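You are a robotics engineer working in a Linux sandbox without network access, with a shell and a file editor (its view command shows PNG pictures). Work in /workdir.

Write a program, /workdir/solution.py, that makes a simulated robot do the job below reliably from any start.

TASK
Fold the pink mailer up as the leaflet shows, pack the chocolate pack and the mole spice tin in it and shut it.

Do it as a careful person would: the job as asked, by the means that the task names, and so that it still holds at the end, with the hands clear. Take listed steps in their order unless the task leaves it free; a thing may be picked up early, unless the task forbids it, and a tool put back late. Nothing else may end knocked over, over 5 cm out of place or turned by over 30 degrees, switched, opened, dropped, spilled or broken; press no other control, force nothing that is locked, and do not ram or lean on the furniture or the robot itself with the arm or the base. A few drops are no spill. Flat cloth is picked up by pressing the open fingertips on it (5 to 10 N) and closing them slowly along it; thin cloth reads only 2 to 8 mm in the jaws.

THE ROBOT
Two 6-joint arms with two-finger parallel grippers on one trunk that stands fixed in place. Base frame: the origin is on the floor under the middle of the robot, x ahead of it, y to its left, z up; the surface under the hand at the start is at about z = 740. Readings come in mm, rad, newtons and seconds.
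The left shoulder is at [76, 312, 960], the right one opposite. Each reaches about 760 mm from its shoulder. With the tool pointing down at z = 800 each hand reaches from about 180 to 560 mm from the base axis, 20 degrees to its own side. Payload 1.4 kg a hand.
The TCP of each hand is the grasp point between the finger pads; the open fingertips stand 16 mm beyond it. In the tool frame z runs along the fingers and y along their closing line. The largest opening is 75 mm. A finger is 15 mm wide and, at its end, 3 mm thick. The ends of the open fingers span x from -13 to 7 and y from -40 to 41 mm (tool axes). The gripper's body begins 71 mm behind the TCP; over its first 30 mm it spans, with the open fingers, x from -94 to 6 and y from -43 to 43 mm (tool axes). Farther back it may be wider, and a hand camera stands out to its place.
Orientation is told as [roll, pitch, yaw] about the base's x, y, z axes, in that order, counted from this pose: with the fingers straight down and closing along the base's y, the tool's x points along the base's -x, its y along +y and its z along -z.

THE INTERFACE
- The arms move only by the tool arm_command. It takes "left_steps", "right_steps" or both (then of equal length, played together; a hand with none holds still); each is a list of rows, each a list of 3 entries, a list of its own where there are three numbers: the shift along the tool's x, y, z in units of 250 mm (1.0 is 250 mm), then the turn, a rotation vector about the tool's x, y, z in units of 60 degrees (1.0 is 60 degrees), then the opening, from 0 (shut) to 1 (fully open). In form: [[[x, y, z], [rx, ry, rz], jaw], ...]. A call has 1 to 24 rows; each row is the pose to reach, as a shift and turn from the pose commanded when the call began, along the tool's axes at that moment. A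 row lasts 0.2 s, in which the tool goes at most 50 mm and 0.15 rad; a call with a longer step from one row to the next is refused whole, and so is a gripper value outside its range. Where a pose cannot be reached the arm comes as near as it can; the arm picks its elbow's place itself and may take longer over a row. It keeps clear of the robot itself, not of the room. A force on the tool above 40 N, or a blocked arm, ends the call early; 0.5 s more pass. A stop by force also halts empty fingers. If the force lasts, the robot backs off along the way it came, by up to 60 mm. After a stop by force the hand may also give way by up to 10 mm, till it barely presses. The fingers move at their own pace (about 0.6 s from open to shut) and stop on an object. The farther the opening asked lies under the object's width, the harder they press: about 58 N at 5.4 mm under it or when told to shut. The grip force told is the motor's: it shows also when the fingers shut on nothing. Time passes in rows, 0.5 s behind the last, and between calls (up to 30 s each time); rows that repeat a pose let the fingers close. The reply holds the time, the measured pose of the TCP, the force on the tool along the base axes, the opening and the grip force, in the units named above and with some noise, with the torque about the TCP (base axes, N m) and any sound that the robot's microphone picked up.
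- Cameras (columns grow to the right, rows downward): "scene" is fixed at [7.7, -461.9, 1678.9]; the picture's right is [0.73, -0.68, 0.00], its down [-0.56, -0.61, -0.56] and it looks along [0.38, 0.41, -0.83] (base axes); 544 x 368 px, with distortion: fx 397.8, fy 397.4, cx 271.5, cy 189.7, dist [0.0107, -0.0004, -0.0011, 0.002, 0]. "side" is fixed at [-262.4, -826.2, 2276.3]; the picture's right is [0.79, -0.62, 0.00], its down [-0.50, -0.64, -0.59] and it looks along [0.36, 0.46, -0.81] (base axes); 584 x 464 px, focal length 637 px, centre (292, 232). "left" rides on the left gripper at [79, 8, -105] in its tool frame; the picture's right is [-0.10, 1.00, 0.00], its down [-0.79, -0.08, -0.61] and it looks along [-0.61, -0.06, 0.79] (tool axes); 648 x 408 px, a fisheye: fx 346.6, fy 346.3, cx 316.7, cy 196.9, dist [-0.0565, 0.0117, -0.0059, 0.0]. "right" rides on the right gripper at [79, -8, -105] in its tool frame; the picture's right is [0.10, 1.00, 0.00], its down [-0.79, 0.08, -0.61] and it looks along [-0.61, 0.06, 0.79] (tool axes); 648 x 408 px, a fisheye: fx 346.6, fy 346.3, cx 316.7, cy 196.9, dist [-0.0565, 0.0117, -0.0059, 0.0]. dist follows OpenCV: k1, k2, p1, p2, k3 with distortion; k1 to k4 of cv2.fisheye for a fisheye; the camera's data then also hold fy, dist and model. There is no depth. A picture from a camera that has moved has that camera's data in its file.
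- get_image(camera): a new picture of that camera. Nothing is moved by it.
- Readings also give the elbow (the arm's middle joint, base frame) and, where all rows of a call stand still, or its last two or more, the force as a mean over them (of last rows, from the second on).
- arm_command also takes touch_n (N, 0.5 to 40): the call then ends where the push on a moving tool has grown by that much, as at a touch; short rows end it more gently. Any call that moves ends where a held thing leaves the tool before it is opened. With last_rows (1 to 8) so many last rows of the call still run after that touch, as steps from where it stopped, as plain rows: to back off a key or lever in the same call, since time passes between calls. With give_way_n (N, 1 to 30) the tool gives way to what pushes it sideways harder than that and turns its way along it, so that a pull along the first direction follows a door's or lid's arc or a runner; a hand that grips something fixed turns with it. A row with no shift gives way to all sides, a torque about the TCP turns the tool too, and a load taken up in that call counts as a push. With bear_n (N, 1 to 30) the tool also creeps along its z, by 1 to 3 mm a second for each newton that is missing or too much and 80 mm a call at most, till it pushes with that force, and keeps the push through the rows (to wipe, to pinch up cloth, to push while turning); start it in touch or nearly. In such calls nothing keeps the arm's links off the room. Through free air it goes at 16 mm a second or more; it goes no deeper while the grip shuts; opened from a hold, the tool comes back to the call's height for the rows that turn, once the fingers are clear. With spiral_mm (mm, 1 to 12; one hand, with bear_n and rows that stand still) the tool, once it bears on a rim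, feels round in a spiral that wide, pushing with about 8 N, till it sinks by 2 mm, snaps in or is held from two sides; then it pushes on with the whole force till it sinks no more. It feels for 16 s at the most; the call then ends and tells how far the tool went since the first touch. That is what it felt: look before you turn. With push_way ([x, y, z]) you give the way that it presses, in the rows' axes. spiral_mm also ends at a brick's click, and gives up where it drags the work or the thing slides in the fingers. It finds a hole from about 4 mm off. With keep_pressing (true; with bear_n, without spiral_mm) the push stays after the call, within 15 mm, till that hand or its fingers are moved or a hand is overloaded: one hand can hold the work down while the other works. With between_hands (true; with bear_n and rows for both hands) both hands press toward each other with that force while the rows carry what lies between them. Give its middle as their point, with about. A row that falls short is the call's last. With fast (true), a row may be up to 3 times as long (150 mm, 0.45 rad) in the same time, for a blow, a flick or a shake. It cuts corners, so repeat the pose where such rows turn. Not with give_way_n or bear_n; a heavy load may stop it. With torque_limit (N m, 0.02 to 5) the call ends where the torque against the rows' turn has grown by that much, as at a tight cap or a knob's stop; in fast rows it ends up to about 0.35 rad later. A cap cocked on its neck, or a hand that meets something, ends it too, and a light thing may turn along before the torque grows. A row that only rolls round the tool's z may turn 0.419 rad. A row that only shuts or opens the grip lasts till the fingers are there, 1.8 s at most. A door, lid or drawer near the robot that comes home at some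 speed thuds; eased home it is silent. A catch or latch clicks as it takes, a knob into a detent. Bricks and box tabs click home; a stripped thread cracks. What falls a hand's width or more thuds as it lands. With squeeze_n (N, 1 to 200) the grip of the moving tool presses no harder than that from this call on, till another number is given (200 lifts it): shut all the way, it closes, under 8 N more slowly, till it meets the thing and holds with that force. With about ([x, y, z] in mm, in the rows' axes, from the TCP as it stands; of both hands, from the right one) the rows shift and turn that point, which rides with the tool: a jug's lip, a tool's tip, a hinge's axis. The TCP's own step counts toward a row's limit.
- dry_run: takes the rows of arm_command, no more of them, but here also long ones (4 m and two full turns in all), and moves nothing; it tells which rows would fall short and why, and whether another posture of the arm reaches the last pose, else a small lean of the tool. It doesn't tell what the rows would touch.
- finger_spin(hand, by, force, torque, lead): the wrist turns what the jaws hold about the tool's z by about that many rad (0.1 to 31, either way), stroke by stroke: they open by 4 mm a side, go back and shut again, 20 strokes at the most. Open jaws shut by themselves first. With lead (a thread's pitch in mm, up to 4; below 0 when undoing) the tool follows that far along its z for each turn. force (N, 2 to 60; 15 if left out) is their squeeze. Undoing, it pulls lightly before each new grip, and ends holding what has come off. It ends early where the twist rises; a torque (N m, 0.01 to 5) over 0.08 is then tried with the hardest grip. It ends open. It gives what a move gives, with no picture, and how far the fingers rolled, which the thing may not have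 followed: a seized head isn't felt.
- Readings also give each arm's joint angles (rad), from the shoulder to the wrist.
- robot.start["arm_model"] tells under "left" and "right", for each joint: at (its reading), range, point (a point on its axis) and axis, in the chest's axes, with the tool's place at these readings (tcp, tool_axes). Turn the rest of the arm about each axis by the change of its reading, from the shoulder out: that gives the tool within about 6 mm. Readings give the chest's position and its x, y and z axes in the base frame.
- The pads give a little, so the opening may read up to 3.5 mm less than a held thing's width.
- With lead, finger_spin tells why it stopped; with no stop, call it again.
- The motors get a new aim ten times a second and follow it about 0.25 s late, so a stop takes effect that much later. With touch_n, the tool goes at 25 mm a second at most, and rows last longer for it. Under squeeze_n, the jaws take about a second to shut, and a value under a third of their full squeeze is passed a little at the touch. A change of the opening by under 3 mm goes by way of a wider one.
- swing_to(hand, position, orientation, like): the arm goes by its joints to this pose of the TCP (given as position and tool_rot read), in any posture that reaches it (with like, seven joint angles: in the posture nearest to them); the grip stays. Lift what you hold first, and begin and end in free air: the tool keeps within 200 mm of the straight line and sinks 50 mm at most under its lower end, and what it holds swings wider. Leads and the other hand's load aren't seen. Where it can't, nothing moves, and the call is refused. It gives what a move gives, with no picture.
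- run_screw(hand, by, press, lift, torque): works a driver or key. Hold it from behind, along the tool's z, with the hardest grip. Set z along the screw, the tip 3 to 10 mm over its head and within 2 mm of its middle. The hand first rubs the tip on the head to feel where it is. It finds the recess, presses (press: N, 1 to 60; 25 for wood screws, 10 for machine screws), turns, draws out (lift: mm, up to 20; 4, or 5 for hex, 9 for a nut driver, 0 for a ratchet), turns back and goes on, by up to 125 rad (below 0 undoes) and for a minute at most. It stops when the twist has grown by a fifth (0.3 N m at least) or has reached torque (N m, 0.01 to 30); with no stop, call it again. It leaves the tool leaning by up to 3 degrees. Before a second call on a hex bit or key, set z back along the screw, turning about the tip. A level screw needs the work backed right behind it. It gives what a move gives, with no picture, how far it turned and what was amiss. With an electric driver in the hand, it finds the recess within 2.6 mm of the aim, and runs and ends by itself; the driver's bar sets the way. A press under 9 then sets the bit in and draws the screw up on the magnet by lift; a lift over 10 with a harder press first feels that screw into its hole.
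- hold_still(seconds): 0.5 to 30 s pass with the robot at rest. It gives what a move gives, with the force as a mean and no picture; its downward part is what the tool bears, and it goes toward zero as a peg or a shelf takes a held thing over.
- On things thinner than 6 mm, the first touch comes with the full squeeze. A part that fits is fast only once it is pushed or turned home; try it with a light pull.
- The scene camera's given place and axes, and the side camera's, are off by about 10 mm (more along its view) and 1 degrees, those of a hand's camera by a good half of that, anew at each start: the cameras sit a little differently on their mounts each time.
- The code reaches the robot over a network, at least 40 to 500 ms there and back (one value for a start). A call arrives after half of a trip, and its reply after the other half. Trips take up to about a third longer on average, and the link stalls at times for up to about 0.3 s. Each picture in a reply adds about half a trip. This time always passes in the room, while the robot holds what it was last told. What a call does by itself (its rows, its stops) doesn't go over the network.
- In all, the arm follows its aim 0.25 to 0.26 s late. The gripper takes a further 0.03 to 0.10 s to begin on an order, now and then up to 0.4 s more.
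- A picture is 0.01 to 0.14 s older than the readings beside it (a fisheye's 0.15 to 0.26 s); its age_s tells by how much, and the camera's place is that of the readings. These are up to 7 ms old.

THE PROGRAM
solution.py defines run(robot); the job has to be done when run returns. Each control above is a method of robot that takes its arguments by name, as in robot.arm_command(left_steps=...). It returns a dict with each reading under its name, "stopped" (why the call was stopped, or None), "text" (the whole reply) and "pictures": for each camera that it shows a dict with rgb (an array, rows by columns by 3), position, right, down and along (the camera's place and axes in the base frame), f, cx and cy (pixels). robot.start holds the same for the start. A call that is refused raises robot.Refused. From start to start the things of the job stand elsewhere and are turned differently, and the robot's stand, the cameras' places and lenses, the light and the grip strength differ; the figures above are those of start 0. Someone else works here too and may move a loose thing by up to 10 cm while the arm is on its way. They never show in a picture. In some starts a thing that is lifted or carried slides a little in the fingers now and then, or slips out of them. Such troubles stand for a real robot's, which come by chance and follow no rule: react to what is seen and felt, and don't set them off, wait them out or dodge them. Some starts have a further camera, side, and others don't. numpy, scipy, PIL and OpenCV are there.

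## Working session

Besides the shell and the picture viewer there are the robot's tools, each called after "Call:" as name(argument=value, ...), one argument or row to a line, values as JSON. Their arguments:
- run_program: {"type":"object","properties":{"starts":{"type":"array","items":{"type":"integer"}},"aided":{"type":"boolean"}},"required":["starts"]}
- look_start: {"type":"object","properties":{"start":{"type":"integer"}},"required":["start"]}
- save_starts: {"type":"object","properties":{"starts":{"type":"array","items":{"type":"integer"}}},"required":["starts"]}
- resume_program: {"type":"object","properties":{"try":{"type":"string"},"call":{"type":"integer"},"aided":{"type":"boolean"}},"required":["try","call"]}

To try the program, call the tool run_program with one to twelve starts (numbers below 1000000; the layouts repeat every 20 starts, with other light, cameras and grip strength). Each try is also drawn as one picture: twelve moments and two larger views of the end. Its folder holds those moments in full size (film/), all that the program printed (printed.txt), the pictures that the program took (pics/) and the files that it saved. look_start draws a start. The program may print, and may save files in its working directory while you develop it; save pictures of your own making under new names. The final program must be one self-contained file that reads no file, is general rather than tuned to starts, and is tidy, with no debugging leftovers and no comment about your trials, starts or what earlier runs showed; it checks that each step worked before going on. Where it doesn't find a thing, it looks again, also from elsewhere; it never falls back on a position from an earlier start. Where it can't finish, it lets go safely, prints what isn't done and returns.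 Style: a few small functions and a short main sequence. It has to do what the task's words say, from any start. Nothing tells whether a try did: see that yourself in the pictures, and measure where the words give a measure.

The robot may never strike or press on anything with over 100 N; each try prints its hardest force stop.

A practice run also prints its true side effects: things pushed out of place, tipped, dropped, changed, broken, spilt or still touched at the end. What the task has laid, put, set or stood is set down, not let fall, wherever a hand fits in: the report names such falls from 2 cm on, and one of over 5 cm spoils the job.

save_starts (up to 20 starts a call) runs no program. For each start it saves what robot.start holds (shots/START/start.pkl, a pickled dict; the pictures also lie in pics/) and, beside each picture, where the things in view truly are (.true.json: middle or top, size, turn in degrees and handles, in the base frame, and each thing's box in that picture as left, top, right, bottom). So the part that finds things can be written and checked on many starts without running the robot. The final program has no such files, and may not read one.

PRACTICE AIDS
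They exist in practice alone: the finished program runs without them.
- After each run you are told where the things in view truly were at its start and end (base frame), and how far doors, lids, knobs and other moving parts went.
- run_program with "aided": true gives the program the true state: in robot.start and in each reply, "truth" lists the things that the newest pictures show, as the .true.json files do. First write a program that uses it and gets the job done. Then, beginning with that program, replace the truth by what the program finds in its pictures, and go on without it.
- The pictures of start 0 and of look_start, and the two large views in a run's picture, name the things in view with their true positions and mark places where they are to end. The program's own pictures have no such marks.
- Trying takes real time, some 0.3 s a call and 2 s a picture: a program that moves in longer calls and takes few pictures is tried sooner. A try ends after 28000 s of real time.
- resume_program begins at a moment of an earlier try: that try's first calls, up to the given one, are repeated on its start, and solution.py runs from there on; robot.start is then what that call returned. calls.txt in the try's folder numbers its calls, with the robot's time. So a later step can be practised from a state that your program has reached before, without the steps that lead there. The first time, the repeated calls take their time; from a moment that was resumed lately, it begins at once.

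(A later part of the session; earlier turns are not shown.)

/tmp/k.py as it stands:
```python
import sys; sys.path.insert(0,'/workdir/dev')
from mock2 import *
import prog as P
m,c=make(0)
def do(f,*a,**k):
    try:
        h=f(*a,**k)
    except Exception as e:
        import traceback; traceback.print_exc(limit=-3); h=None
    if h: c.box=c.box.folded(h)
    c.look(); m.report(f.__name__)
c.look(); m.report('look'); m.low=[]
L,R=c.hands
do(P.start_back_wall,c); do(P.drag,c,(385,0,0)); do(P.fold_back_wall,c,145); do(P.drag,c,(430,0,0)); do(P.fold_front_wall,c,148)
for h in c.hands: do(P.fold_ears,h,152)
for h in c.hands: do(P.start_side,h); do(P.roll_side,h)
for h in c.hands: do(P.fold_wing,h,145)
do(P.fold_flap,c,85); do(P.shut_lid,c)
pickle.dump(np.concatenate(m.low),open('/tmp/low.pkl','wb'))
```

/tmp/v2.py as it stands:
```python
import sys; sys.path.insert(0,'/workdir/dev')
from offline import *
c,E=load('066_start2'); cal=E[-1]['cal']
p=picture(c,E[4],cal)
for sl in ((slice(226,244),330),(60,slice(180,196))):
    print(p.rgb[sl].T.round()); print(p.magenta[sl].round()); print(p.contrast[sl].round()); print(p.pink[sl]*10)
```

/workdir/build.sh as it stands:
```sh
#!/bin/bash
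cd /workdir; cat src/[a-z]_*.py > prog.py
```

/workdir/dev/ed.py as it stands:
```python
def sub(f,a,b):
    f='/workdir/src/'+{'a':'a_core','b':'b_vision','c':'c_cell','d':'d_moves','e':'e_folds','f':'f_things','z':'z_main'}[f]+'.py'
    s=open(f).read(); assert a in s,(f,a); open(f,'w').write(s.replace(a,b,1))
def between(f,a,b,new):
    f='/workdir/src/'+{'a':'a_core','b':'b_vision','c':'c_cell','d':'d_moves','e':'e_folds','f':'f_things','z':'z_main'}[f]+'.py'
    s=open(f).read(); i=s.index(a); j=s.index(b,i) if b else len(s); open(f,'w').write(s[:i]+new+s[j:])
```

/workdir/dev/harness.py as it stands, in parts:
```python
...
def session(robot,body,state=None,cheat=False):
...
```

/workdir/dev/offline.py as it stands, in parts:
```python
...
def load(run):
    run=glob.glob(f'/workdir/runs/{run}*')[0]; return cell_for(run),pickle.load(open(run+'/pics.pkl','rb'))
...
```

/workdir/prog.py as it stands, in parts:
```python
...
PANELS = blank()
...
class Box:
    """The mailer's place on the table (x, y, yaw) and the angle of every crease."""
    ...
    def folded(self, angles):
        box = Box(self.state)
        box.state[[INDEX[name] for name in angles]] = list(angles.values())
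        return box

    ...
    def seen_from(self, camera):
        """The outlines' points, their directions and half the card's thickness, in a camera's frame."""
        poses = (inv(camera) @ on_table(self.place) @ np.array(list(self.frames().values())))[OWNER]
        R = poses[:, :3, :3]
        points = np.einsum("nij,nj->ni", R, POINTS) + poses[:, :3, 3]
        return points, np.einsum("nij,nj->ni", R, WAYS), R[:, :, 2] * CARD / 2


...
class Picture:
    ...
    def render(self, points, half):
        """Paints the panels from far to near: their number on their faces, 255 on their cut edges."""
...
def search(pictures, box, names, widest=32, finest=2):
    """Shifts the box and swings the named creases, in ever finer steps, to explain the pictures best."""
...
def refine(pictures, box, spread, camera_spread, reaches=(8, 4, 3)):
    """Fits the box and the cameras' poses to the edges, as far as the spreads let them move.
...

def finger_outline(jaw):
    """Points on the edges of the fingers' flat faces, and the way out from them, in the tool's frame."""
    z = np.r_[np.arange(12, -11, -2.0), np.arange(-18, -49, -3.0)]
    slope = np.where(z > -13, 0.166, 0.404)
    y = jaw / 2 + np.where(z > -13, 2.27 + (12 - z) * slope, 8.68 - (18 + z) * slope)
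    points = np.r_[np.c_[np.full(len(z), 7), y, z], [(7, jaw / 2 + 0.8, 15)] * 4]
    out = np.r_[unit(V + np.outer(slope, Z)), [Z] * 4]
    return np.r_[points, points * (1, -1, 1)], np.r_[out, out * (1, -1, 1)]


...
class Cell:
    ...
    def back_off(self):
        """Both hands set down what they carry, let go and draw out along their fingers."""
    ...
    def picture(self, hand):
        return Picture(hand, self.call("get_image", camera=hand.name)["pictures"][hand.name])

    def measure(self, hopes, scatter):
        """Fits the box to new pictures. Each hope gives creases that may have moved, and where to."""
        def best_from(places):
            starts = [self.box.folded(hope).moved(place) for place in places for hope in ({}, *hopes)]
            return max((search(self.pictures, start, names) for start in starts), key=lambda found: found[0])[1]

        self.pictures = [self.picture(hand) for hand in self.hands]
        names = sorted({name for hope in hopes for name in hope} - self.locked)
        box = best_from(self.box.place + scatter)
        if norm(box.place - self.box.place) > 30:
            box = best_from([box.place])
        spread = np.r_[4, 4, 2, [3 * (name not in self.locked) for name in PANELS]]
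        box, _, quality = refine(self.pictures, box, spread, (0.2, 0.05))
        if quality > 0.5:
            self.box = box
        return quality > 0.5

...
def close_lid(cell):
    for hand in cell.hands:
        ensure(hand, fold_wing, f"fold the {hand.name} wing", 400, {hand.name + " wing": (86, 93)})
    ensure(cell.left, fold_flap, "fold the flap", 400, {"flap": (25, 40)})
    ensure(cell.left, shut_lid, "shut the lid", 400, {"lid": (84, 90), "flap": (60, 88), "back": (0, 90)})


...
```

View /tmp/m.png

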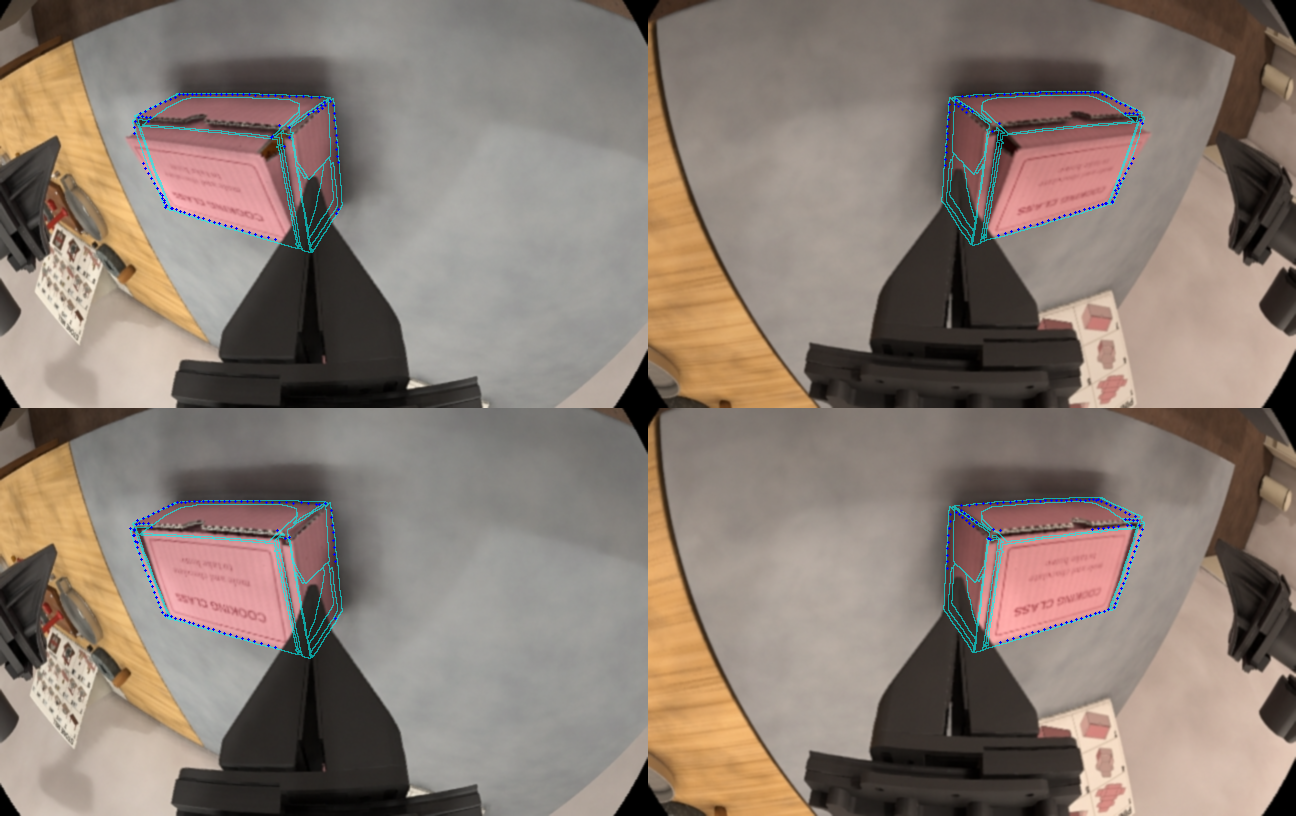

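```bash
cd /workdir && cat > /tmp/lid.py <<'E'
import sys; sys.path.insert(0,'/workdir/dev')
from offline import *
import prog as P
runs=['084_start210']+[d.split('/')[-1] for d in sorted(glob.glob('/workdir/runs/081_*'))]
for run in runs:
    c,E=load(run); es=E[-2:]; pics=[picture(c,e) for e in es]
    names=['back','flap','lid']
    old=Box(es[-1]['box'])
    box=max((search(pics,s,names) for s in (old,old.folded({'lid':90,'flap':88,'back':90}))),key=lambda f:f[0])[1]
    locked={'base'}|{f'{s} {p}' for s in('left','right') for p in('outer','rim','inner','front ear','back ear')}
    box,_,q=refine(pics,box,np.r_[4,4,2,[3*(n not in locked) for n in PANELS]],(0.2,0.05))
    T=es[-1]['angles']; o=[]
    def cover(p,l):
        pts,_,half=box.folded({'lid':l,'flap':88,'back':90}).seen_from(p.pose); return p.render(pts,half)[0]>0
    for l in (82,76,70):
        o.append(f'{l}: '+' '.join(f"{p.pink[z].mean():.2f}({z.sum()})" for p in pics for z in [cover(p,l)&~cover(p,87)]))
    print(run,'true',round(T['lid']),round(T['flap']),'est',round(box['lid']),' | '.join(o))
E
python3 /tmp/lid.py
```

```text
084_start210 true 76 99 est 142 82: 0.92(182) 0.94(131) | 76: 0.61(565) 0.64(471) | 70: 0.35(1021) 0.35(898)
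081_start206 true 91 88 est 97 82: 0.12(171) 0.19(213) | 76: 0.07(573) 0.10(613) | 70: 0.05(985) 0.07(1081)
081_start210 true 91 88 est 143 82: 0.07(207) 0.12(134) | 76: 0.04(580) 0.05(468) | 70: 0.02(1023) 0.04(882)
081_start213 true 91 88 est 97 82: 0.14(160) 0.23(139) | 76: 0.07(534) 0.11(551) | 70: 0.05(965) 0.09(1002)
081_start215 true 91 88 est 95 82: 0.09(140) 0.17(190) | 76: 0.06(511) 0.09(576) | 70: 0.04(928) 0.06(1013)
081_start401 true 91 88 est 94 82: 0.07(195) 0.10(171) | 76: 0.04(606) 0.06(548) | 70: 0.03(1052) 0.04(983)
081_start409 true 91 88 est 94 82: 0.08(165) 0.14(180) | 76: 0.04(542) 0.07(561) | 70: 0.03(1006) 0.05(994)
081_start411 true 91 88 est 97 82: 0.11(178) 0.11(134) | 76: 0.06(554) 0.05(521) | 70: 0.04(984) 0.04(963)
081_start412 true 91 88 est 95 82: 0.10(191) 0.09(189) | 76: 0.05(576) 0.05(637) | 70: 0.04(1015) 0.04(1158)
081_start414 true 91 88 est 95 82: 0.15(149) 0.19(166) | 76: 0.07(529) 0.09(547) | 70: 0.05(954) 0.06(998)
081_start416 true 91 88 est 96 82: 0.06(179) 0.12(181) | 76: 0.03(575) 0.06(576) | 70: 0.02(1052) 0.05(1013)
081_start417 true 91 88 est 94 82: 0.04(179) 0.04(169) | 76: 0.02(564) 0.02(557) | 70: 0.01(1030) 0.02(1006)
081_start418 true 91 88 est 141 82: 0.18(145) 0.22(165) | 76: 0.10(504) 0.11(534) | 70: 0.06(913) 0.08(962)
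```

```bash
cd /workdir && cat > /tmp/e.py <<'E'
import sys; sys.path.insert(0,'/workdir/dev')
from ed import *
sub('b','''def finger_outline(jaw):''','''def lid_ajar(pictures, box):
    """Whether there is pink where a lid that is not quite shut stands out from the box's outline."""
    def cover(picture, lid):
        points, _, half = box.folded({"back": 90, "lid": lid, "flap": 88}).seen_from(picture.pose)
        return picture.render(points, half)[0] > 0

    pink = np.concatenate([picture.pink[cover(picture, 82) & ~cover(picture, 87)] for picture in pictures])
    return pink.sum() > 0.6 * len(pink)


def finger_outline(jaw):''')
sub('c','''        if quality > 0.5:
            self.box = box
''','''        if box["lid"] > 80 and lid_ajar(self.pictures, box):
            box = box.folded({"lid": 78, "flap": 95})
        if quality > 0.5:
            self.box = box
''')
E
python3 /tmp/e.py && ./build.sh && cat > /tmp/lid.py <<'E'
import sys; sys.path.insert(0,'/workdir/dev')
from offline import *
import prog as P
runs=['084_start210']+[d.split('/')[-1] for d in sorted(glob.glob('/workdir/runs/081_*')+glob.glob('/workdir/runs/076_*')+glob.glob('/workdir/runs/075_*'))]
for run in runs:
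    try: c,E=load(run)
    except Exception as e: print(run,e); continue
    es=E[-2:]; pics=[picture(c,e) for e in es]
    names=['back','flap','lid']
    old=Box(es[-1]['box'])
    box=max((search(pics,s,names) for s in (old,old.folded({'lid':90,'flap':88,'back':90}))),key=lambda f:f[0])[1]
    locked={'base'}|{f'{s} {p}' for s in('left','right') for p in('outer','rim','inner','front ear','back ear')}
    box,_,q=refine(pics,box,np.r_[4,4,2,[3*(n not in locked) for n in PANELS]],(0.2,0.05))
    T=es[-1]['angles']
    def cover(p,l):
        pts,_,half=box.folded({'lid':l,'flap':88,'back':90}).seen_from(p.pose); return p.render(pts,half)[0]>0
    pk=np.concatenate([p.pink[cover(p,82)&~cover(p,87)] for p in pics])
    print(run,'true',round(T['lid']),'est',round(box['lid']),f'{pk.mean():.2f}',len(pk),lid_ajar(pics,box))
E
python3 /tmp/lid.py; cat dev/slips.py; grep -n "" runs/084_start210/calls.txt | sed -n '640,650p' | cut -c1-100; wc -l runs/084_start210/calls.txt; tail -3 runs/084_start210/calls.txt | cut -c1-100
```

```text
084_start210 true 76 est 142 0.93 313 True
075_start10 true 91 est 94 0.09 270 False
075_start3 true 91 est 94 0.09 350 False
075_start4 true 91 est 96 0.09 331 False
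075_start5 true 0 est 1 0.65 71 True
075_start6 true 91 est 96 0.09 377 False
075_start8 true 91 est 97 0.06 273 False
076_start100 true 91 est 94 0.07 380 False
076_start101 true 91 est 95 0.12 369 False
076_start107 true 91 est 96 0.21 344 False
076_start109 true 91 est 95 0.08 304 False
076_start111 true 91 est 96 0.08 332 False
076_start112 true 91 est 93 0.11 307 False
076_start113 true 91 est 95 0.14 346 False
076_start114 true 91 est 94 0.09 307 False
076_start115 true 91 est 96 0.24 319 False
076_start116 true 91 est 94 0.06 318 False
076_start117 true 91 est 94 0.10 315 False
076_start118 true 91 est 95 0.22 317 False
081_start206 true 91 est 97 0.16 384 False
081_start210 true 91 est 143 0.09 341 False
081_start213 true 91 est 97 0.18 299 False
081_start215 true 91 est 95 0.14 330 False
081_start401 true 91 est 94 0.08 366 False
081_start409 true 91 est 94 0.11 345 False
081_start411 true 91 est 97 0.11 312 False
081_start412 true 91 est 95 0.10 380 False
081_start414 true 91 est 95 0.17 315 False
081_start416 true 91 est 96 0.09 360 False
081_start417 true 91 est 94 0.04 348 False
081_start418 true 91 est 141 0.21 310 False
import sys; sys.path.insert(0,'/workdir/dev')
from harness import *
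import prog as P, harness as H
def inject(drops):
    real=P.pack
    def pack(hand,thing):
        if not drops[thing]: return real(hand,thing)
        at=drops[thing].pop(0); p,heading,tilt=BERTHS[thing]
        lean=P.pick(hand,thing,P.seek(hand,thing))
        hand.loosen().by(25*Z,step=10).to((-5,215,35),tool(heading,lean,0,tilt),step=25).go()
        if at[2]>90: hand.to((-5,170,95),step=20)
        hand.to(at,step=20).go(); hand.to(jaw=75).wait(2).go(squeeze_n=200); H.log.say('DROPPED',at)
        hand.to((*p[:2],95),step=25).to(jaw=0).wait(2).go(); P.check_grip(hand,thing)
    P.pack=pack
def body(c): P.pack_things(c); P.close_lid(c)
640:640 1107.7 s arm_command
641:641 1109.9 s arm_command
642:642 1113.9 s arm_command
643:643 1114.0 s get_image
644:644 1114.1 s get_image
645:645 1116.6 s arm_command
646:646 1117.8 s arm_command
647:647 1119.5 s arm_command
648:648 1120.9 s arm_command
649:649 1123.8 s arm_command
650:650 1125.6 s arm_command
662 runs/084_start210/calls.txt
660 1152.8 s arm_command
661 1152.8 s get_image
662 1153.0 s get_image
```

```bash
cd /workdir && python3 dev/k.py 2>&1 | tail -15; cat > solution.py <<'E'
import sys; sys.path.insert(0,'/workdir/dev')
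from harness import *
import prog as P, harness as H
def body(c):
    try: P.close_lid(c)
    except (Unfinished,Setback) as why:
        c.back_off(); print('Stopped',why)
def run(robot): session(robot,body,'084_start210/644')
E
```

```text
   roll_side>lock_side>settle rfing+/right inner:-11 rfing-/right inner:-10 rfing+/front:-4 rfing+/right front ear:-4 rj5/other:11
   roll_side>lock_side rfing+/right inner:-10 rfing-/right inner:-9 rfing+/front:-4 rfing+/right front ear:-4 rfing-/right outer:0 rfing-/right rim:2 rfing-/right front ear:2 rj5/other:12
   roll_side>release lrail/left inner:2 lrail/left rim:2 lj5/other:13
== seat_side t=682 calls=343
   seat_side>lock_side>settle rfing+/right inner:-8 rfing+/right rim:-8 rfing+/front:-4 rfing+/right front ear:-4 rfing+/right outer:-1 rfing-/right outer:1 rfing-/right rim:1
   seat_side>lock_side rfing+/right inner:-8 rfing+/right rim:-8 rfing+/front:-4 rfing+/right front ear:-4 rfing+/right outer:-1 rfing-/right outer:-1 rfing-/right rim:-1 rfing-/right front ear:2
== drag t=692 calls=349
== fold_wing l t=728 calls=366
   close_lid>fold_wing rfing-/flap:-10
== fold_wing r t=764 calls=383
   close_lid>fold_wing lfing+/flap:-10
== fold_flap l t=796 calls=396
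   close_lid>fold_flap lfing+/flap:-1
== shut_lid l t=835 calls=412
   close_lid>shut_lid lfing+/flap:-13 lfing+/lid:-7 lrack/flap:-4 lfing+/left wing:1 lfing-/flap:2
```

Call:
resume_program(
  try="084_start210",
  call=644,
  aided=true,
)

```text
start 210: the program ran to its end; ended at 1189 s after 36 calls; force stops 0; side effects: gift chocolate was dropped, not set down; gift mole was dropped, not set down; chocolate pack was let fall 8 cm into its place; mole spice tin was let fall 6 cm into its place; picture: runs/085_start210/film.png
truly, at the start (base frame, mm): pink mailer middle [401.0, 97.0, 741.0], turned -104.0 degrees; chocolate pack middle [565.0, 362.0, 750.0], turned 110.0 degrees; pink mailer inside top [405.0, 96.0, 743.0], turned -104.0 degrees; mole spice tin middle [466.0, -138.0, 750.0], turned -64.0 degrees; pink mailer left inner wall middle [447.0, 280.0, 741.0], turned to -0.0 degrees (shut 90.0, open 0.0); pink mailer left wall top middle [439.0, 247.0, 741.0], turned to -0.0 degrees (shut 90.0, open 0.0); pink mailer left front ear middle [348.0, 221.0, 741.0], turned to -0.0 degrees (shut 90.0, open 0.0); pink mailer left outer wall middle [430.0, 213.0, 741.0], turned to -0.0 degrees (shut 90.0, open 0.0); pink mailer left back ear middle [506.0, 181.0, 741.0], turned to 0.0 degrees (shut 90.0, open 0.0); pink mailer front wall middle [321.0, 117.0, 741.0], turned to 0.0 degrees (shut 90.0, open 0.0); pink mailer back wall middle [482.0, 76.0, 741.0], turned to -0.0 degrees (shut 90.0, open 0.0); pink mailer left lid wing middle [585.0, 154.0, 741.0], turned to 0.0 degrees (shut 90.0, open 0.0); pink mailer right front ear middle [296.0, 12.0, 741.0], turned to -0.0 degrees (shut 90.0, open 0.0); pink mailer lid middle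 [561.0, 57.0, 741.0], turned to -0.0 degrees (shut 90.0, open 0.0); pink mailer right inner wall middle [355.0, -87.0, 741.0], turned to -0.0 degrees (shut 90.0, open 0.0); pink mailer right outer wall middle [372.0, -20.0, 741.0], turned to -0.0 degrees (shut 90.0, open 0.0)
truly, at the end (base frame, mm): pink mailer middle [371.0, 13.0, 741.0], turned -71.0 degrees; chocolate pack middle [371.0, 31.0, 753.0], turned 107.0 degrees; mole spice tin middle [384.0, -33.0, 764.0], turned 137.0 degrees; pink mailer left wall top middle [343.0, 93.0, 804.0], turned to 92.8 degrees (shut 90.0, open 0.0); pink mailer left outer wall middle [342.0, 96.0, 773.0], turned to 89.6 degrees (shut 90.0, open 0.0); pink mailer left lid wing middle [347.0, 86.0, 779.0], turned to 89.6 degrees (shut 90.0, open 0.0); pink mailer right wall top middle [398.0, -68.0, 804.0], turned to 94.2 degrees (shut 90.0, open 0.0); pink mailer left inner wall middle [344.0, 90.0, 774.0], turned to 86.5 degrees (shut 90.0, open 0.0); pink mailer left front ear middle [313.0, 83.0, 773.0], turned to 89.4 degrees (shut 90.0, open 0.0); pink mailer right front ear middle [368.0, -78.0, 773.0], turned to 89.4 degrees (shut 90.0, open 0.0); pink mailer right outer wall middle [399.0, -71.0, 773.0], turned to 89.6 degrees (shut 90.0, open 0.0); pink mailer right lid wing middle [397.0, -60.0, 779.0], turned to 89.1 degrees (shut 90.0, open 0.0); pink mailer right inner wall middle [397.0, -64.0, 773.0], turned to 85.1 degrees (shut 90.0, open 0.0); pink mailer lid middle [371.0, 13.0, 802.0], turned to 91.5 degrees (shut 90.0, open 0.0); pink mailer front wall middle [319.0, -5.0, 773.0], turned to 84.8 degrees (shut 90.0, open 0.0); pink mailer tuck flap middle [324.0, -3.0, 772.0], turned to 87.9 degrees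 (shut 90.0, open 0.0)
truly, parts that move: pink mailer left inner wall turns from 90 (shut) to 0 (open) degrees: -0 at the start, -0 to 86.5 on the way, 86.5 at the end; pink mailer left wall top turns from 90 (shut) to 0 (open) degrees: -0 at the start, -0 to 93.8 on the way, 92.8 at the end; pink mailer left front ear turns from 90 (shut) to 0 (open) degrees: -0 at the start, -0 to 90.5 on the way, 89.4 at the end; pink mailer left outer wall turns from 90 (shut) to 0 (open) degrees: -0 at the start, -0 to 90.5 on the way, 89.6 at the end; pink mailer left back ear turns from 90 (shut) to 0 (open) degrees: 0 at the start, 0 to 91 on the way, 89.5 at the end; pink mailer front wall turns from 90 (shut) to 0 (open) degrees: 0 at the start, 0 to 86.5 on the way, 84.8 at the end; pink mailer back wall turns from 90 (shut) to 0 (open) degrees: -0 at the start, -0 to 91.2 on the way, 91.1 at the end; pink mailer left lid wing turns from 90 (shut) to 0 (open) degrees: 0 at the start, 0 to 154.2 on the way, 89.6 at the end
```

```bash
cd /workdir && cut -c1-230 runs/085_start210/out.txt | tail -50; cat runs/085_start210/printed.txt
```

```text
MARK shut the lid call=644 t=1114 real=0 cpu=0
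645 shut_lid>hold_rim: r -22.8,84.0,81.0 e 3,0,-0 r0 F -4,2,1 j0 FW=86 BW=86 lid=-1 TF=46 LFE=89 LBE=89 LLW=90 LOW=90 LWT=94 LIW=86 RFE=89 RBE=89 RLW=93 ROW=90 RWT=94 RIW=85 box=-2,0,-0 choc=403,21,753 tin=395,-47,763
646 hold_rim>settle: r -20.8,83.9,74.0 e 1,1,-1 r0 F 0,-1,2 j0 
647 shut_lid>hold_rim: r -21.0,84.6,65.3 e 1,0,1 r0 F -2,3,11 j0 RFE=90 RBE=90
648 shut_lid>hold_rim: r -23.1,83.4,63.4 e 3,1,3 r1 F -3,5,22 j0 b 0,0,-1 RFE=91 RBE=91 tin=395,-46,763
649 attempt>shut_lid: l 61.4,4.8,170.3 e 1,-1,-0 r0 F 8,-1,0 j75 lid=0
650 attempt>shut_lid: l 27.5,5.7,167.0 e 1,0,-0 r0 F 7,-1,1 j75 BW=89 lid=9 LWT=93
651 attempt>shut_lid: l -15.1,26.7,131.4 e 0,-2,2 r1 F -1,0,2 j55 lid=33 TF=80
652 attempt>shut_lid: l -14.5,36.0,109.4 e -9,1,-4 r2 F 3,-3,1 j46 lid=41 TF=123
653 attempt>shut_lid: l -23.7,39.0,90.5 e -9,2,-8 r3 F 2,-4,2 j51 g2 lid=55 TF=122 box=-2,1,-0
654 attempt>shut_lid: l -54.8,38.7,75.1 e 9,-1,5 r2 F -1,0,3 j60 FW=85 lid=76 TF=99 RLW=89 choc=403,22,753
655 attempt>shut_lid: l -52.6,31.5,77.2 e 0,0,-1 r1 F -2,2,6 j64 
656 attempt>shut_lid: l -34.3,20.2,75.4 e -19,4,-4 r6 F 2,0,11 j66 tin=395,-45,763
 dwell TF=98 RFE=90 tin=395,-44,763
658 attempt>shut_lid: l -53.2,125.3,165.2 e 0,-1,1 r0 F -1,0,-3 j66 BW=91 TF=99 box=-1,1,-0
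659 shut_lid>release: r -21.1,84.5,107.5 e 1,0,3 r1 F 0,-1,-3 j0 RBE=90 RIW=86
660 look>rest: l -70.9,139.2,132.3 e 1,1,-2 r0 F -3,-1,0 j0 | r -70.1,139.4,129.3 e 0,1,1 r0 F 0,0,-2 j0 LBE=90
  SEE q=0.60 cpu=0.7 at 403.7,1.9,0.2 err 1.1,0.3,0.3 FW=85 BW=91 lid=150(+74) TF=88(-11) LFE=90 LBE=90 LLW=89 LOW=90 LWT=90(-3) LIW=90(+4) RFE=90 RBE=90 RLW=93(+4) ROW=90 RWT=90(-4) RIW=90(+4)
MARK shut the lid call=662 t=1151 real=33 cpu=1
663 shut_lid>hold_rim: r -20.4,84.4,78.7 e 0,0,2 r0 F -3,2,1 j0 box=-1,0,-0
664 hold_rim>settle: r -20.8,84.4,73.9 e 1,0,-0 r0 F 0,0,2 j0 
665 shut_lid>hold_rim: r -22.1,84.0,65.1 e 2,1,1 r1 F -2,3,15 j0 
666 shut_lid>hold_rim: r -23.1,84.5,63.6 e 3,0,3 r1 F -3,6,24 j0 b 0,0,0 
667 attempt>shut_lid: l 61.3,3.6,171.1 e 1,0,-1 r0 F 7,-1,-0 j75 
668 attempt>shut_lid: l 22.2,5.2,166.0 e 7,1,1 r2 F 5,0,-0 j75 
669 attempt>shut_lid: l -8.9,29.9,129.2 e -6,-6,4 r2 F 3,-1,-2 j54 
670 attempt>shut_lid: l -15.0,42.2,106.7 e -8,-5,-2 r2 F 4,-2,-2 j46 tin=396,-43,763
671 attempt>shut_lid: l -16.7,34.1,100.9 e -16,7,-18 r5 F -2,5,14 j49 lid=77 TF=98 tin=396,-43,764
672 attempt>shut_lid: l -55.3,37.1,75.0 e 10,0,5 r2 F 0,1,4 j58 lid=90 TF=89 box=-18,7,10 choc=383,30,753 tin=388,-34,764
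673 attempt>shut_lid: l -63.9,38.6,67.1 e 11,-7,10 r4 F -1,1,2 j65 box=-29,8,18 choc=371,31,753 tin=384,-33,764
674 attempt>shut_lid: l -52.6,24.7,68.6 e -1,0,3 r2 F -2,1,7 j66 lid=92 TF=88 box=-30,8,18 tin=383,-33,764
 dwell box=-29,8,18
676 attempt>shut_lid: l -53.7,124.8,163.9 e 0,0,2 r1 F 1,-1,-2 j66 tin=384,-33,764
677 shut_lid>release: r -21.4,82.8,109.7 e 1,2,0 r0 F 1,1,-2 j0 RFE=89
678 look>rest: l -70.2,139.9,132.2 e 0,0,-2 r0 F -1,-1,2 j0 | r -69.6,140.1,130.2 e 0,0,-0 r0 F -2,1,0 j0 
  SEE q=0.64 cpu=1.1 at 376.4,10.4,18.4 err 1.7,0.2,0.6 FW=84 BW=91 lid=130(+39) TF=88 LFE=90 LBE=90 LLW=92(+2) LOW=90 LWT=90(-3) LIW=90(+4) RFE=90 RBE=90 RLW=93(+4) ROW=90 RWT=90(-4) RIW=90(+5)
FIN t=1189 real=63 cpu=2 clock=07:44:59
```

View /workdir/runs/085_start210/film.png

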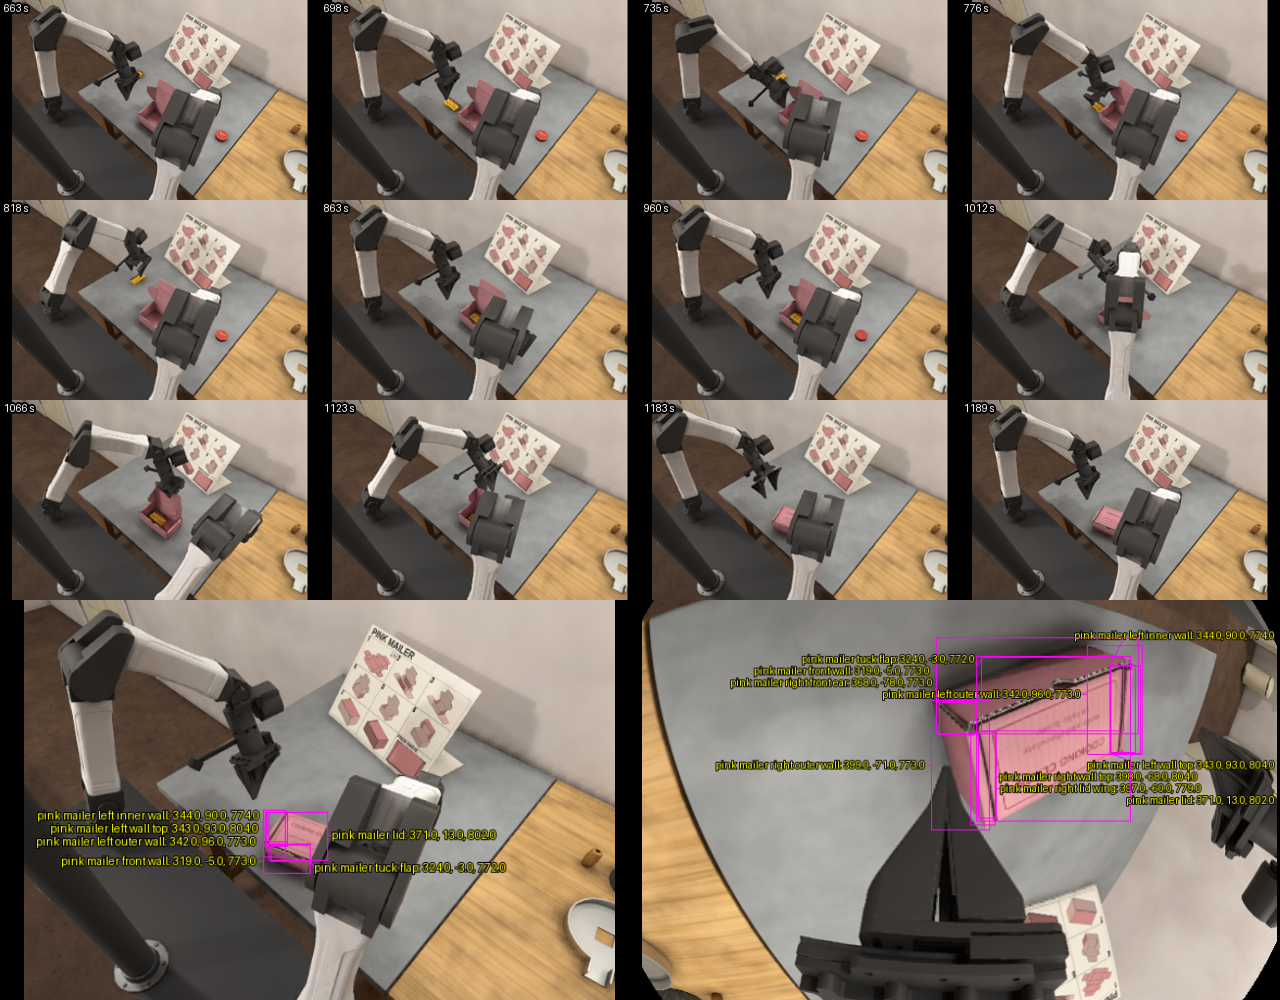

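```bash
cd /workdir && ./build.sh && cp prog.py solution.py && cp prog.py /tmp/v2.py && rm -rf /tmp/src_v2 && cp -r src /tmp/src_v2 && python3 -m pyflakes solution.py; python3 -c "import solution; print('ok')"; grep -n "open(\|sys\.\|pickle\|truth\|print" solution.py
```

```text
ok
116:    """An arm's kinematics as it is read, and the errors that lie between that and the truth."""
693:        area, footprint = cv2.intersectConvexConvex(low, high)  # what the outline covers both at its foot and its top
695:            (x, y), sides, heading = cv2.minAreaRect(footprint)
1542:        print(f"Stopped: {why}. Not done:", ", ".join(step.__name__.replace("_", " ") for step in to_do))
python3.13: No module named pyflakes
```

Call:
run_program(
  starts=[300,301,302,303,304,305,306,307,308,309,310,311],
  aided=false,
)

```text
start 300: the program ran to its end; ended at 981 s after 544 calls; force stops 0; side effects: none; picture: runs/086_start300/film.png
truly, at the start (base frame, mm): pink mailer middle [318.0, 10.0, 741.0], turned -92.0 degrees; chocolate pack middle [591.0, 196.0, 750.0], turned -7.0 degrees; pink mailer inside top [322.0, 10.0, 743.0], turned -92.0 degrees; mole spice tin middle [509.0, -190.0, 750.0], turned -144.0 degrees; masa trough middle [531.0, -632.0, 752.0], turned -82.0 degrees; pink mailer left inner wall middle [323.0, 199.0, 741.0], turned to -0.0 degrees (shut 90.0, open 0.0); pink mailer right inner wall middle [313.0, -178.0, 741.0], turned to -0.0 degrees (shut 90.0, open 0.0); pink mailer left wall top middle [322.0, 165.0, 741.0], turned to -0.0 degrees (shut 90.0, open 0.0); crank grip middle [705.0, -535.0, 767.0], turned -90.0 degrees; pink mailer right wall top middle [314.0, -144.0, 741.0], turned to -0.0 degrees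 (shut 90.0, open 0.0); pink mailer left outer wall middle [322.0, 130.0, 741.0], turned to -0.0 degrees (shut 90.0, open 0.0); pink mailer left front ear middle [240.0, 120.0, 741.0], turned to -0.0 degrees (shut 90.0, open 0.0)
truly, at the end (base frame, mm): pink mailer middle [408.0, -2.0, 741.0], turned -90.0 degrees; chocolate pack middle [414.0, 0.0, 753.0], turned -90.0 degrees; pink mailer inside top [412.0, -2.0, 743.0], turned -90.0 degrees; mole spice tin middle [408.0, -2.0, 773.0], turned -163.0 degrees; pink mailer left wall top middle [407.0, 84.0, 804.0], turned to 92.7 degrees (shut 90.0, open 0.0); pink mailer right wall top middle [408.0, -87.0, 804.0], turned to 94.0 degrees (shut 90.0, open 0.0); pink mailer right front ear middle [377.0, -87.0, 773.0], turned to 89.4 degrees (shut 90.0, open 0.0); pink mailer left front ear middle [376.0, 83.0, 773.0], turned to 89.4 degrees (shut 90.0, open 0.0); pink mailer right outer wall middle [408.0, -90.0, 773.0], turned to 89.6 degrees (shut 90.0, open 0.0); pink mailer left outer wall middle [407.0, 87.0, 773.0], turned to 89.6 degrees (shut 90.0, open 0.0); pink mailer left lid wing middle [409.0, 76.0, 779.0], turned to 89.5 degrees (shut 90.0, open 0.0); pink mailer right lid wing middle [410.0, -77.0, 779.0], turned to 94.3 degrees (shut 90.0, open 0.0); pink mailer right inner wall middle [408.0, -83.0, 773.0], turned to 85.3 degrees (shut 90.0, open 0.0); pink mailer left inner wall middle [407.0, 80.0, 774.0], turned to 86.7 degrees (shut 90.0, open 0.0); pink mailer left back ear middle [435.0, 84.0, 771.0], turned to 89.5 degrees (shut 90.0, open 0.0); pink mailer right back ear middle [436.0, -86.0, 771.0], turned to 89.6 degrees (shut 90.0, open 0.0)
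truly, parts that move: pink mailer left inner wall turns from 90 (shut) to 0 (open) degrees: -0 at the start, -0.1 to 111.5 on the way, 86.7 at the end; pink mailer right inner wall turns from 90 (shut) to 0 (open) degrees: -0 at the start, -0 to 110.9 on the way, 85.3 at the end; pink mailer left wall top turns from 90 (shut) to 0 (open) degrees: -0 at the start, -0 to 97.5 on the way, 92.7 at the end; pink mailer right wall top turns from 90 (shut) to 0 (open) degrees: -0 at the start, -0 to 97.3 on the way, 94 at the end; pink mailer left outer wall turns from 90 (shut) to 0 (open) degrees: -0 at the start, -1.4 to 90.5 on the way, 89.6 at the end; pink mailer left front ear turns from 90 (shut) to 0 (open) degrees: -0 at the start, -24.7 to 158.2 on the way, 89.4 at the end; pink mailer right outer wall turns from 90 (shut) to 0 (open) degrees: -0 at the start, -0 to 90.6 on the way, 89.6 at the end; pink mailer right front ear turns from 90 (shut) to 0 (open) degrees: -0 at the start, -24.4 to 158.7 on the way, 89.4 at the end

start 301: the program ran to its end; ended at 1043 s after 538 calls; force stops 1, the hardest at 40 N; side effects: none; picture: runs/086_start301/film.png
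truly, at the start (base frame, mm): pink mailer middle [354.0, 82.0, 741.0], turned -93.0 degrees; chocolate pack middle [542.0, 261.0, 750.0], turned -45.0 degrees; pink mailer inside top [358.0, 82.0, 743.0], turned -93.0 degrees; mole spice tin middle [488.0, -272.0, 750.0], turned 60.0 degrees; pink mailer right wall top middle [345.0, -73.0, 741.0], turned to -0.0 degrees (shut 90.0, open 0.0); pink mailer right inner wall middle [343.0, -107.0, 741.0], turned to -0.0 degrees (shut 90.0, open 0.0); pink mailer right outer wall middle [347.0, -38.0, 741.0], turned to -0.0 degrees (shut 90.0, open 0.0); pink mailer right front ear middle [266.0, -21.0, 741.0], turned to -0.0 degrees (shut 90.0, open 0.0); pink mailer right back ear middle [429.0, -30.0, 741.0], turned to 0.0 degrees (shut 90.0, open 0.0); pink mailer front wall middle [272.0, 87.0, 741.0], turned to 0.0 degrees (shut 90.0, open 0.0); pink mailer back wall middle [437.0, 77.0, 741.0], turned to -0.0 degrees (shut 90.0, open 0.0); pink mailer right lid wing middle [512.0, -27.0, 741.0], turned to 0.0 degrees (shut 90.0, open 0.0); pink mailer lid middle [518.0, 72.0, 741.0], turned to -0.0 degrees (shut 90.0, open 0.0); pink mailer left inner wall middle [365.0, 270.0, 741.0], turned to -0.0 degrees (shut 90.0, open 0.0); pink mailer left front ear middle [279.0, 194.0, 741.0], turned to -0.0 degrees (shut 90.0, open 0.0); pink mailer left outer wall middle [361.0, 202.0, 741.0], turned to -0.0 degrees (shut 90.0, open 0.0)
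truly, at the end (base frame, mm): pink mailer middle [393.0, 3.0, 741.0], turned -90.0 degrees; chocolate pack middle [401.0, 3.0, 753.0], turned -89.0 degrees; pink mailer inside top [397.0, 3.0, 743.0], turned -90.0 degrees; mole spice tin middle [393.0, 2.0, 773.0], turned 52.0 degrees; pink mailer left wall top middle [392.0, 88.0, 804.0], turned to 92.7 degrees (shut 90.0, open 0.0); pink mailer right wall top middle [393.0, -83.0, 804.0], turned to 93.9 degrees (shut 90.0, open 0.0); pink mailer left front ear middle [361.0, 88.0, 773.0], turned to 89.4 degrees (shut 90.0, open 0.0); pink mailer right front ear middle [362.0, -83.0, 773.0], turned to 89.6 degrees (shut 90.0, open 0.0); pink mailer left outer wall middle [392.0, 91.0, 773.0], turned to 89.6 degrees (shut 90.0, open 0.0); pink mailer right outer wall middle [393.0, -86.0, 773.0], turned to 89.6 degrees (shut 90.0, open 0.0); pink mailer left lid wing middle [394.0, 79.0, 779.0], turned to 91.0 degrees (shut 90.0, open 0.0); pink mailer left inner wall middle [392.0, 84.0, 774.0], turned to 86.7 degrees (shut 90.0, open 0.0); pink mailer right lid wing middle [394.0, -73.0, 779.0], turned to 93.5 degrees (shut 90.0, open 0.0); pink mailer right inner wall middle [393.0, -79.0, 773.0], turned to 85.4 degrees (shut 90.0, open 0.0); pink mailer left back ear middle [420.0, 88.0, 771.0], turned to 89.5 degrees (shut 90.0, open 0.0); pink mailer right back ear middle [421.0, -82.0, 771.0], turned to 89.7 degrees (shut 90.0, open 0.0)
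truly, parts that move: pink mailer right wall top turns from 90 (shut) to 0 (open) degrees: -0 at the start, -0 to 96 on the way, 93.9 at the end; pink mailer right inner wall turns from 90 (shut) to 0 (open) degrees: -0 at the start, -0 to 111 on the way, 85.4 at the end; pink mailer right outer wall turns from 90 (shut) to 0 (open) degrees: -0 at the start, -0 to 90.6 on the way, 89.6 at the end; pink mailer right front ear turns from 90 (shut) to 0 (open) degrees: -0 at the start, -27.9 to 164.4 on the way, 89.6 at the end; pink mailer right back ear turns from 90 (shut) to 0 (open) degrees: 0 at the start, -10.4 to 160.7 on the way, 89.7 at the end; pink mailer front wall turns from 90 (shut) to 0 (open) degrees: 0 at the start, 0 to 146.5 on the way, 85.1 at the end; pink mailer back wall turns from 90 (shut) to 0 (open) degrees: -0 at the start, -0 to 145.3 on the way, 91.2 at the end; pink mailer right lid wing turns from 90 (shut) to 0 (open) degrees: 0 at the start, -0.6 to 160.2 on the way, 93.5 at the end

start 302: the program ran to its end; ended at 1123 s after 525 calls; force stops 1, the hardest at 40 N; side effects: none; picture: runs/086_start302/film.png
truly, at the start (base frame, mm): pink mailer middle [336.0, 191.0, 741.0], turned -114.0 degrees; chocolate pack middle [547.0, 422.0, 750.0], turned -157.0 degrees; pink mailer inside top [340.0, 189.0, 743.0], turned -114.0 degrees; mole spice tin middle [462.0, -102.0, 750.0], turned -119.0 degrees; pink mailer left front ear middle [307.0, 323.0, 741.0], turned to -0.0 degrees (shut 90.0, open 0.0); masa trough middle [581.0, -532.0, 752.0], turned -82.0 degrees; pink mailer left inner wall middle [415.0, 363.0, 741.0], turned to -0.0 degrees (shut 90.0, open 0.0); pink mailer left wall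 top middle [400.0, 332.0, 741.0], turned to -0.0 degrees (shut 90.0, open 0.0); pink mailer left outer wall middle [386.0, 300.0, 741.0], turned to -0.0 degrees (shut 90.0, open 0.0); pink mailer front wall middle [261.0, 225.0, 741.0], turned to 0.0 degrees (shut 90.0, open 0.0); pink mailer right inner wall middle [258.0, 19.0, 741.0], turned to -0.0 degrees (shut 90.0, open 0.0)
truly, at the end (base frame, mm): pink mailer middle [398.0, 8.0, 741.0], turned -88.0 degrees; chocolate pack middle [408.0, 8.0, 753.0], turned 90.0 degrees; pink mailer left wall top middle [396.0, 94.0, 804.0], turned to 91.1 degrees (shut 90.0, open 0.0); pink mailer right wall top middle [400.0, -77.0, 804.0], turned to 93.9 degrees (shut 90.0, open 0.0); pink mailer left front ear middle [364.0, 93.0, 773.0], turned to 89.4 degrees (shut 90.0, open 0.0); pink mailer right front ear middle [369.0, -78.0, 773.0], turned to 89.6 degrees (shut 90.0, open 0.0); pink mailer right outer wall middle [401.0, -80.0, 773.0], turned to 89.6 degrees (shut 90.0, open 0.0); pink mailer left outer wall middle [396.0, 97.0, 773.0], turned to 89.6 degrees (shut 90.0, open 0.0); pink mailer right lid wing middle [402.0, -69.0, 779.0], turned to 89.0 degrees (shut 90.0, open 0.0); pink mailer left lid wing middle [398.0, 84.0, 779.0], turned to 92.7 degrees (shut 90.0, open 0.0); pink mailer left inner wall middle [396.0, 90.0, 774.0], turned to 88.2 degrees (shut 90.0, open 0.0); pink mailer right inner wall middle [400.0, -73.0, 773.0], turned to 85.4 degrees (shut 90.0, open 0.0); pink mailer left back ear middle [424.0, 94.0, 771.0], turned to 89.5 degrees (shut 90.0, open 0.0); pink mailer lid middle [398.0, 8.0, 802.0], turned to 91.3 degrees (shut 90.0, open 0.0); pink mailer front wall middle [344.0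, 7.0, 773.0], turned to 84.9 degrees (shut 90.0, open 0.0); pink mailer tuck flap middle [349.0, 7.0, 772.0], turned to 88.1 degrees (shut 90.0, open 0.0)
truly, parts that move: pink mailer left front ear turns from 90 (shut) to 0 (open) degrees: -0 at the start, -32.4 to 160.7 on the way, 89.4 at the end; pink mailer left inner wall turns from 90 (shut) to 0 (open) degrees: -0 at the start, -0.1 to 110.8 on the way, 88.2 at the end; pink mailer left wall top turns from 90 (shut) to 0 (open) degrees: -0 at the start, -0 to 95.4 on the way, 91.1 at the end; pink mailer left outer wall turns from 90 (shut) to 0 (open) degrees: -0 at the start, -1.7 to 90.5 on the way, 89.6 at the end; pink mailer front wall turns from 90 (shut) to 0 (open) degrees: 0 at the start, 0 to 148.1 on the way, 84.9 at the end; pink mailer right inner wall turns from 90 (shut) to 0 (open) degrees: -0 at the start, -0.1 to 110.8 on the way, 85.4 at the end; pink mailer right front ear turns from 90 (shut) to 0 (open) degrees: -0 at the start, -32.4 to 160.1 on the way, 89.6 at the end; pink mailer right outer wall turns from 90 (shut) to 0 (open) degrees: -0 at the start, -0.1 to 90.5 on the way, 89.6 at the end

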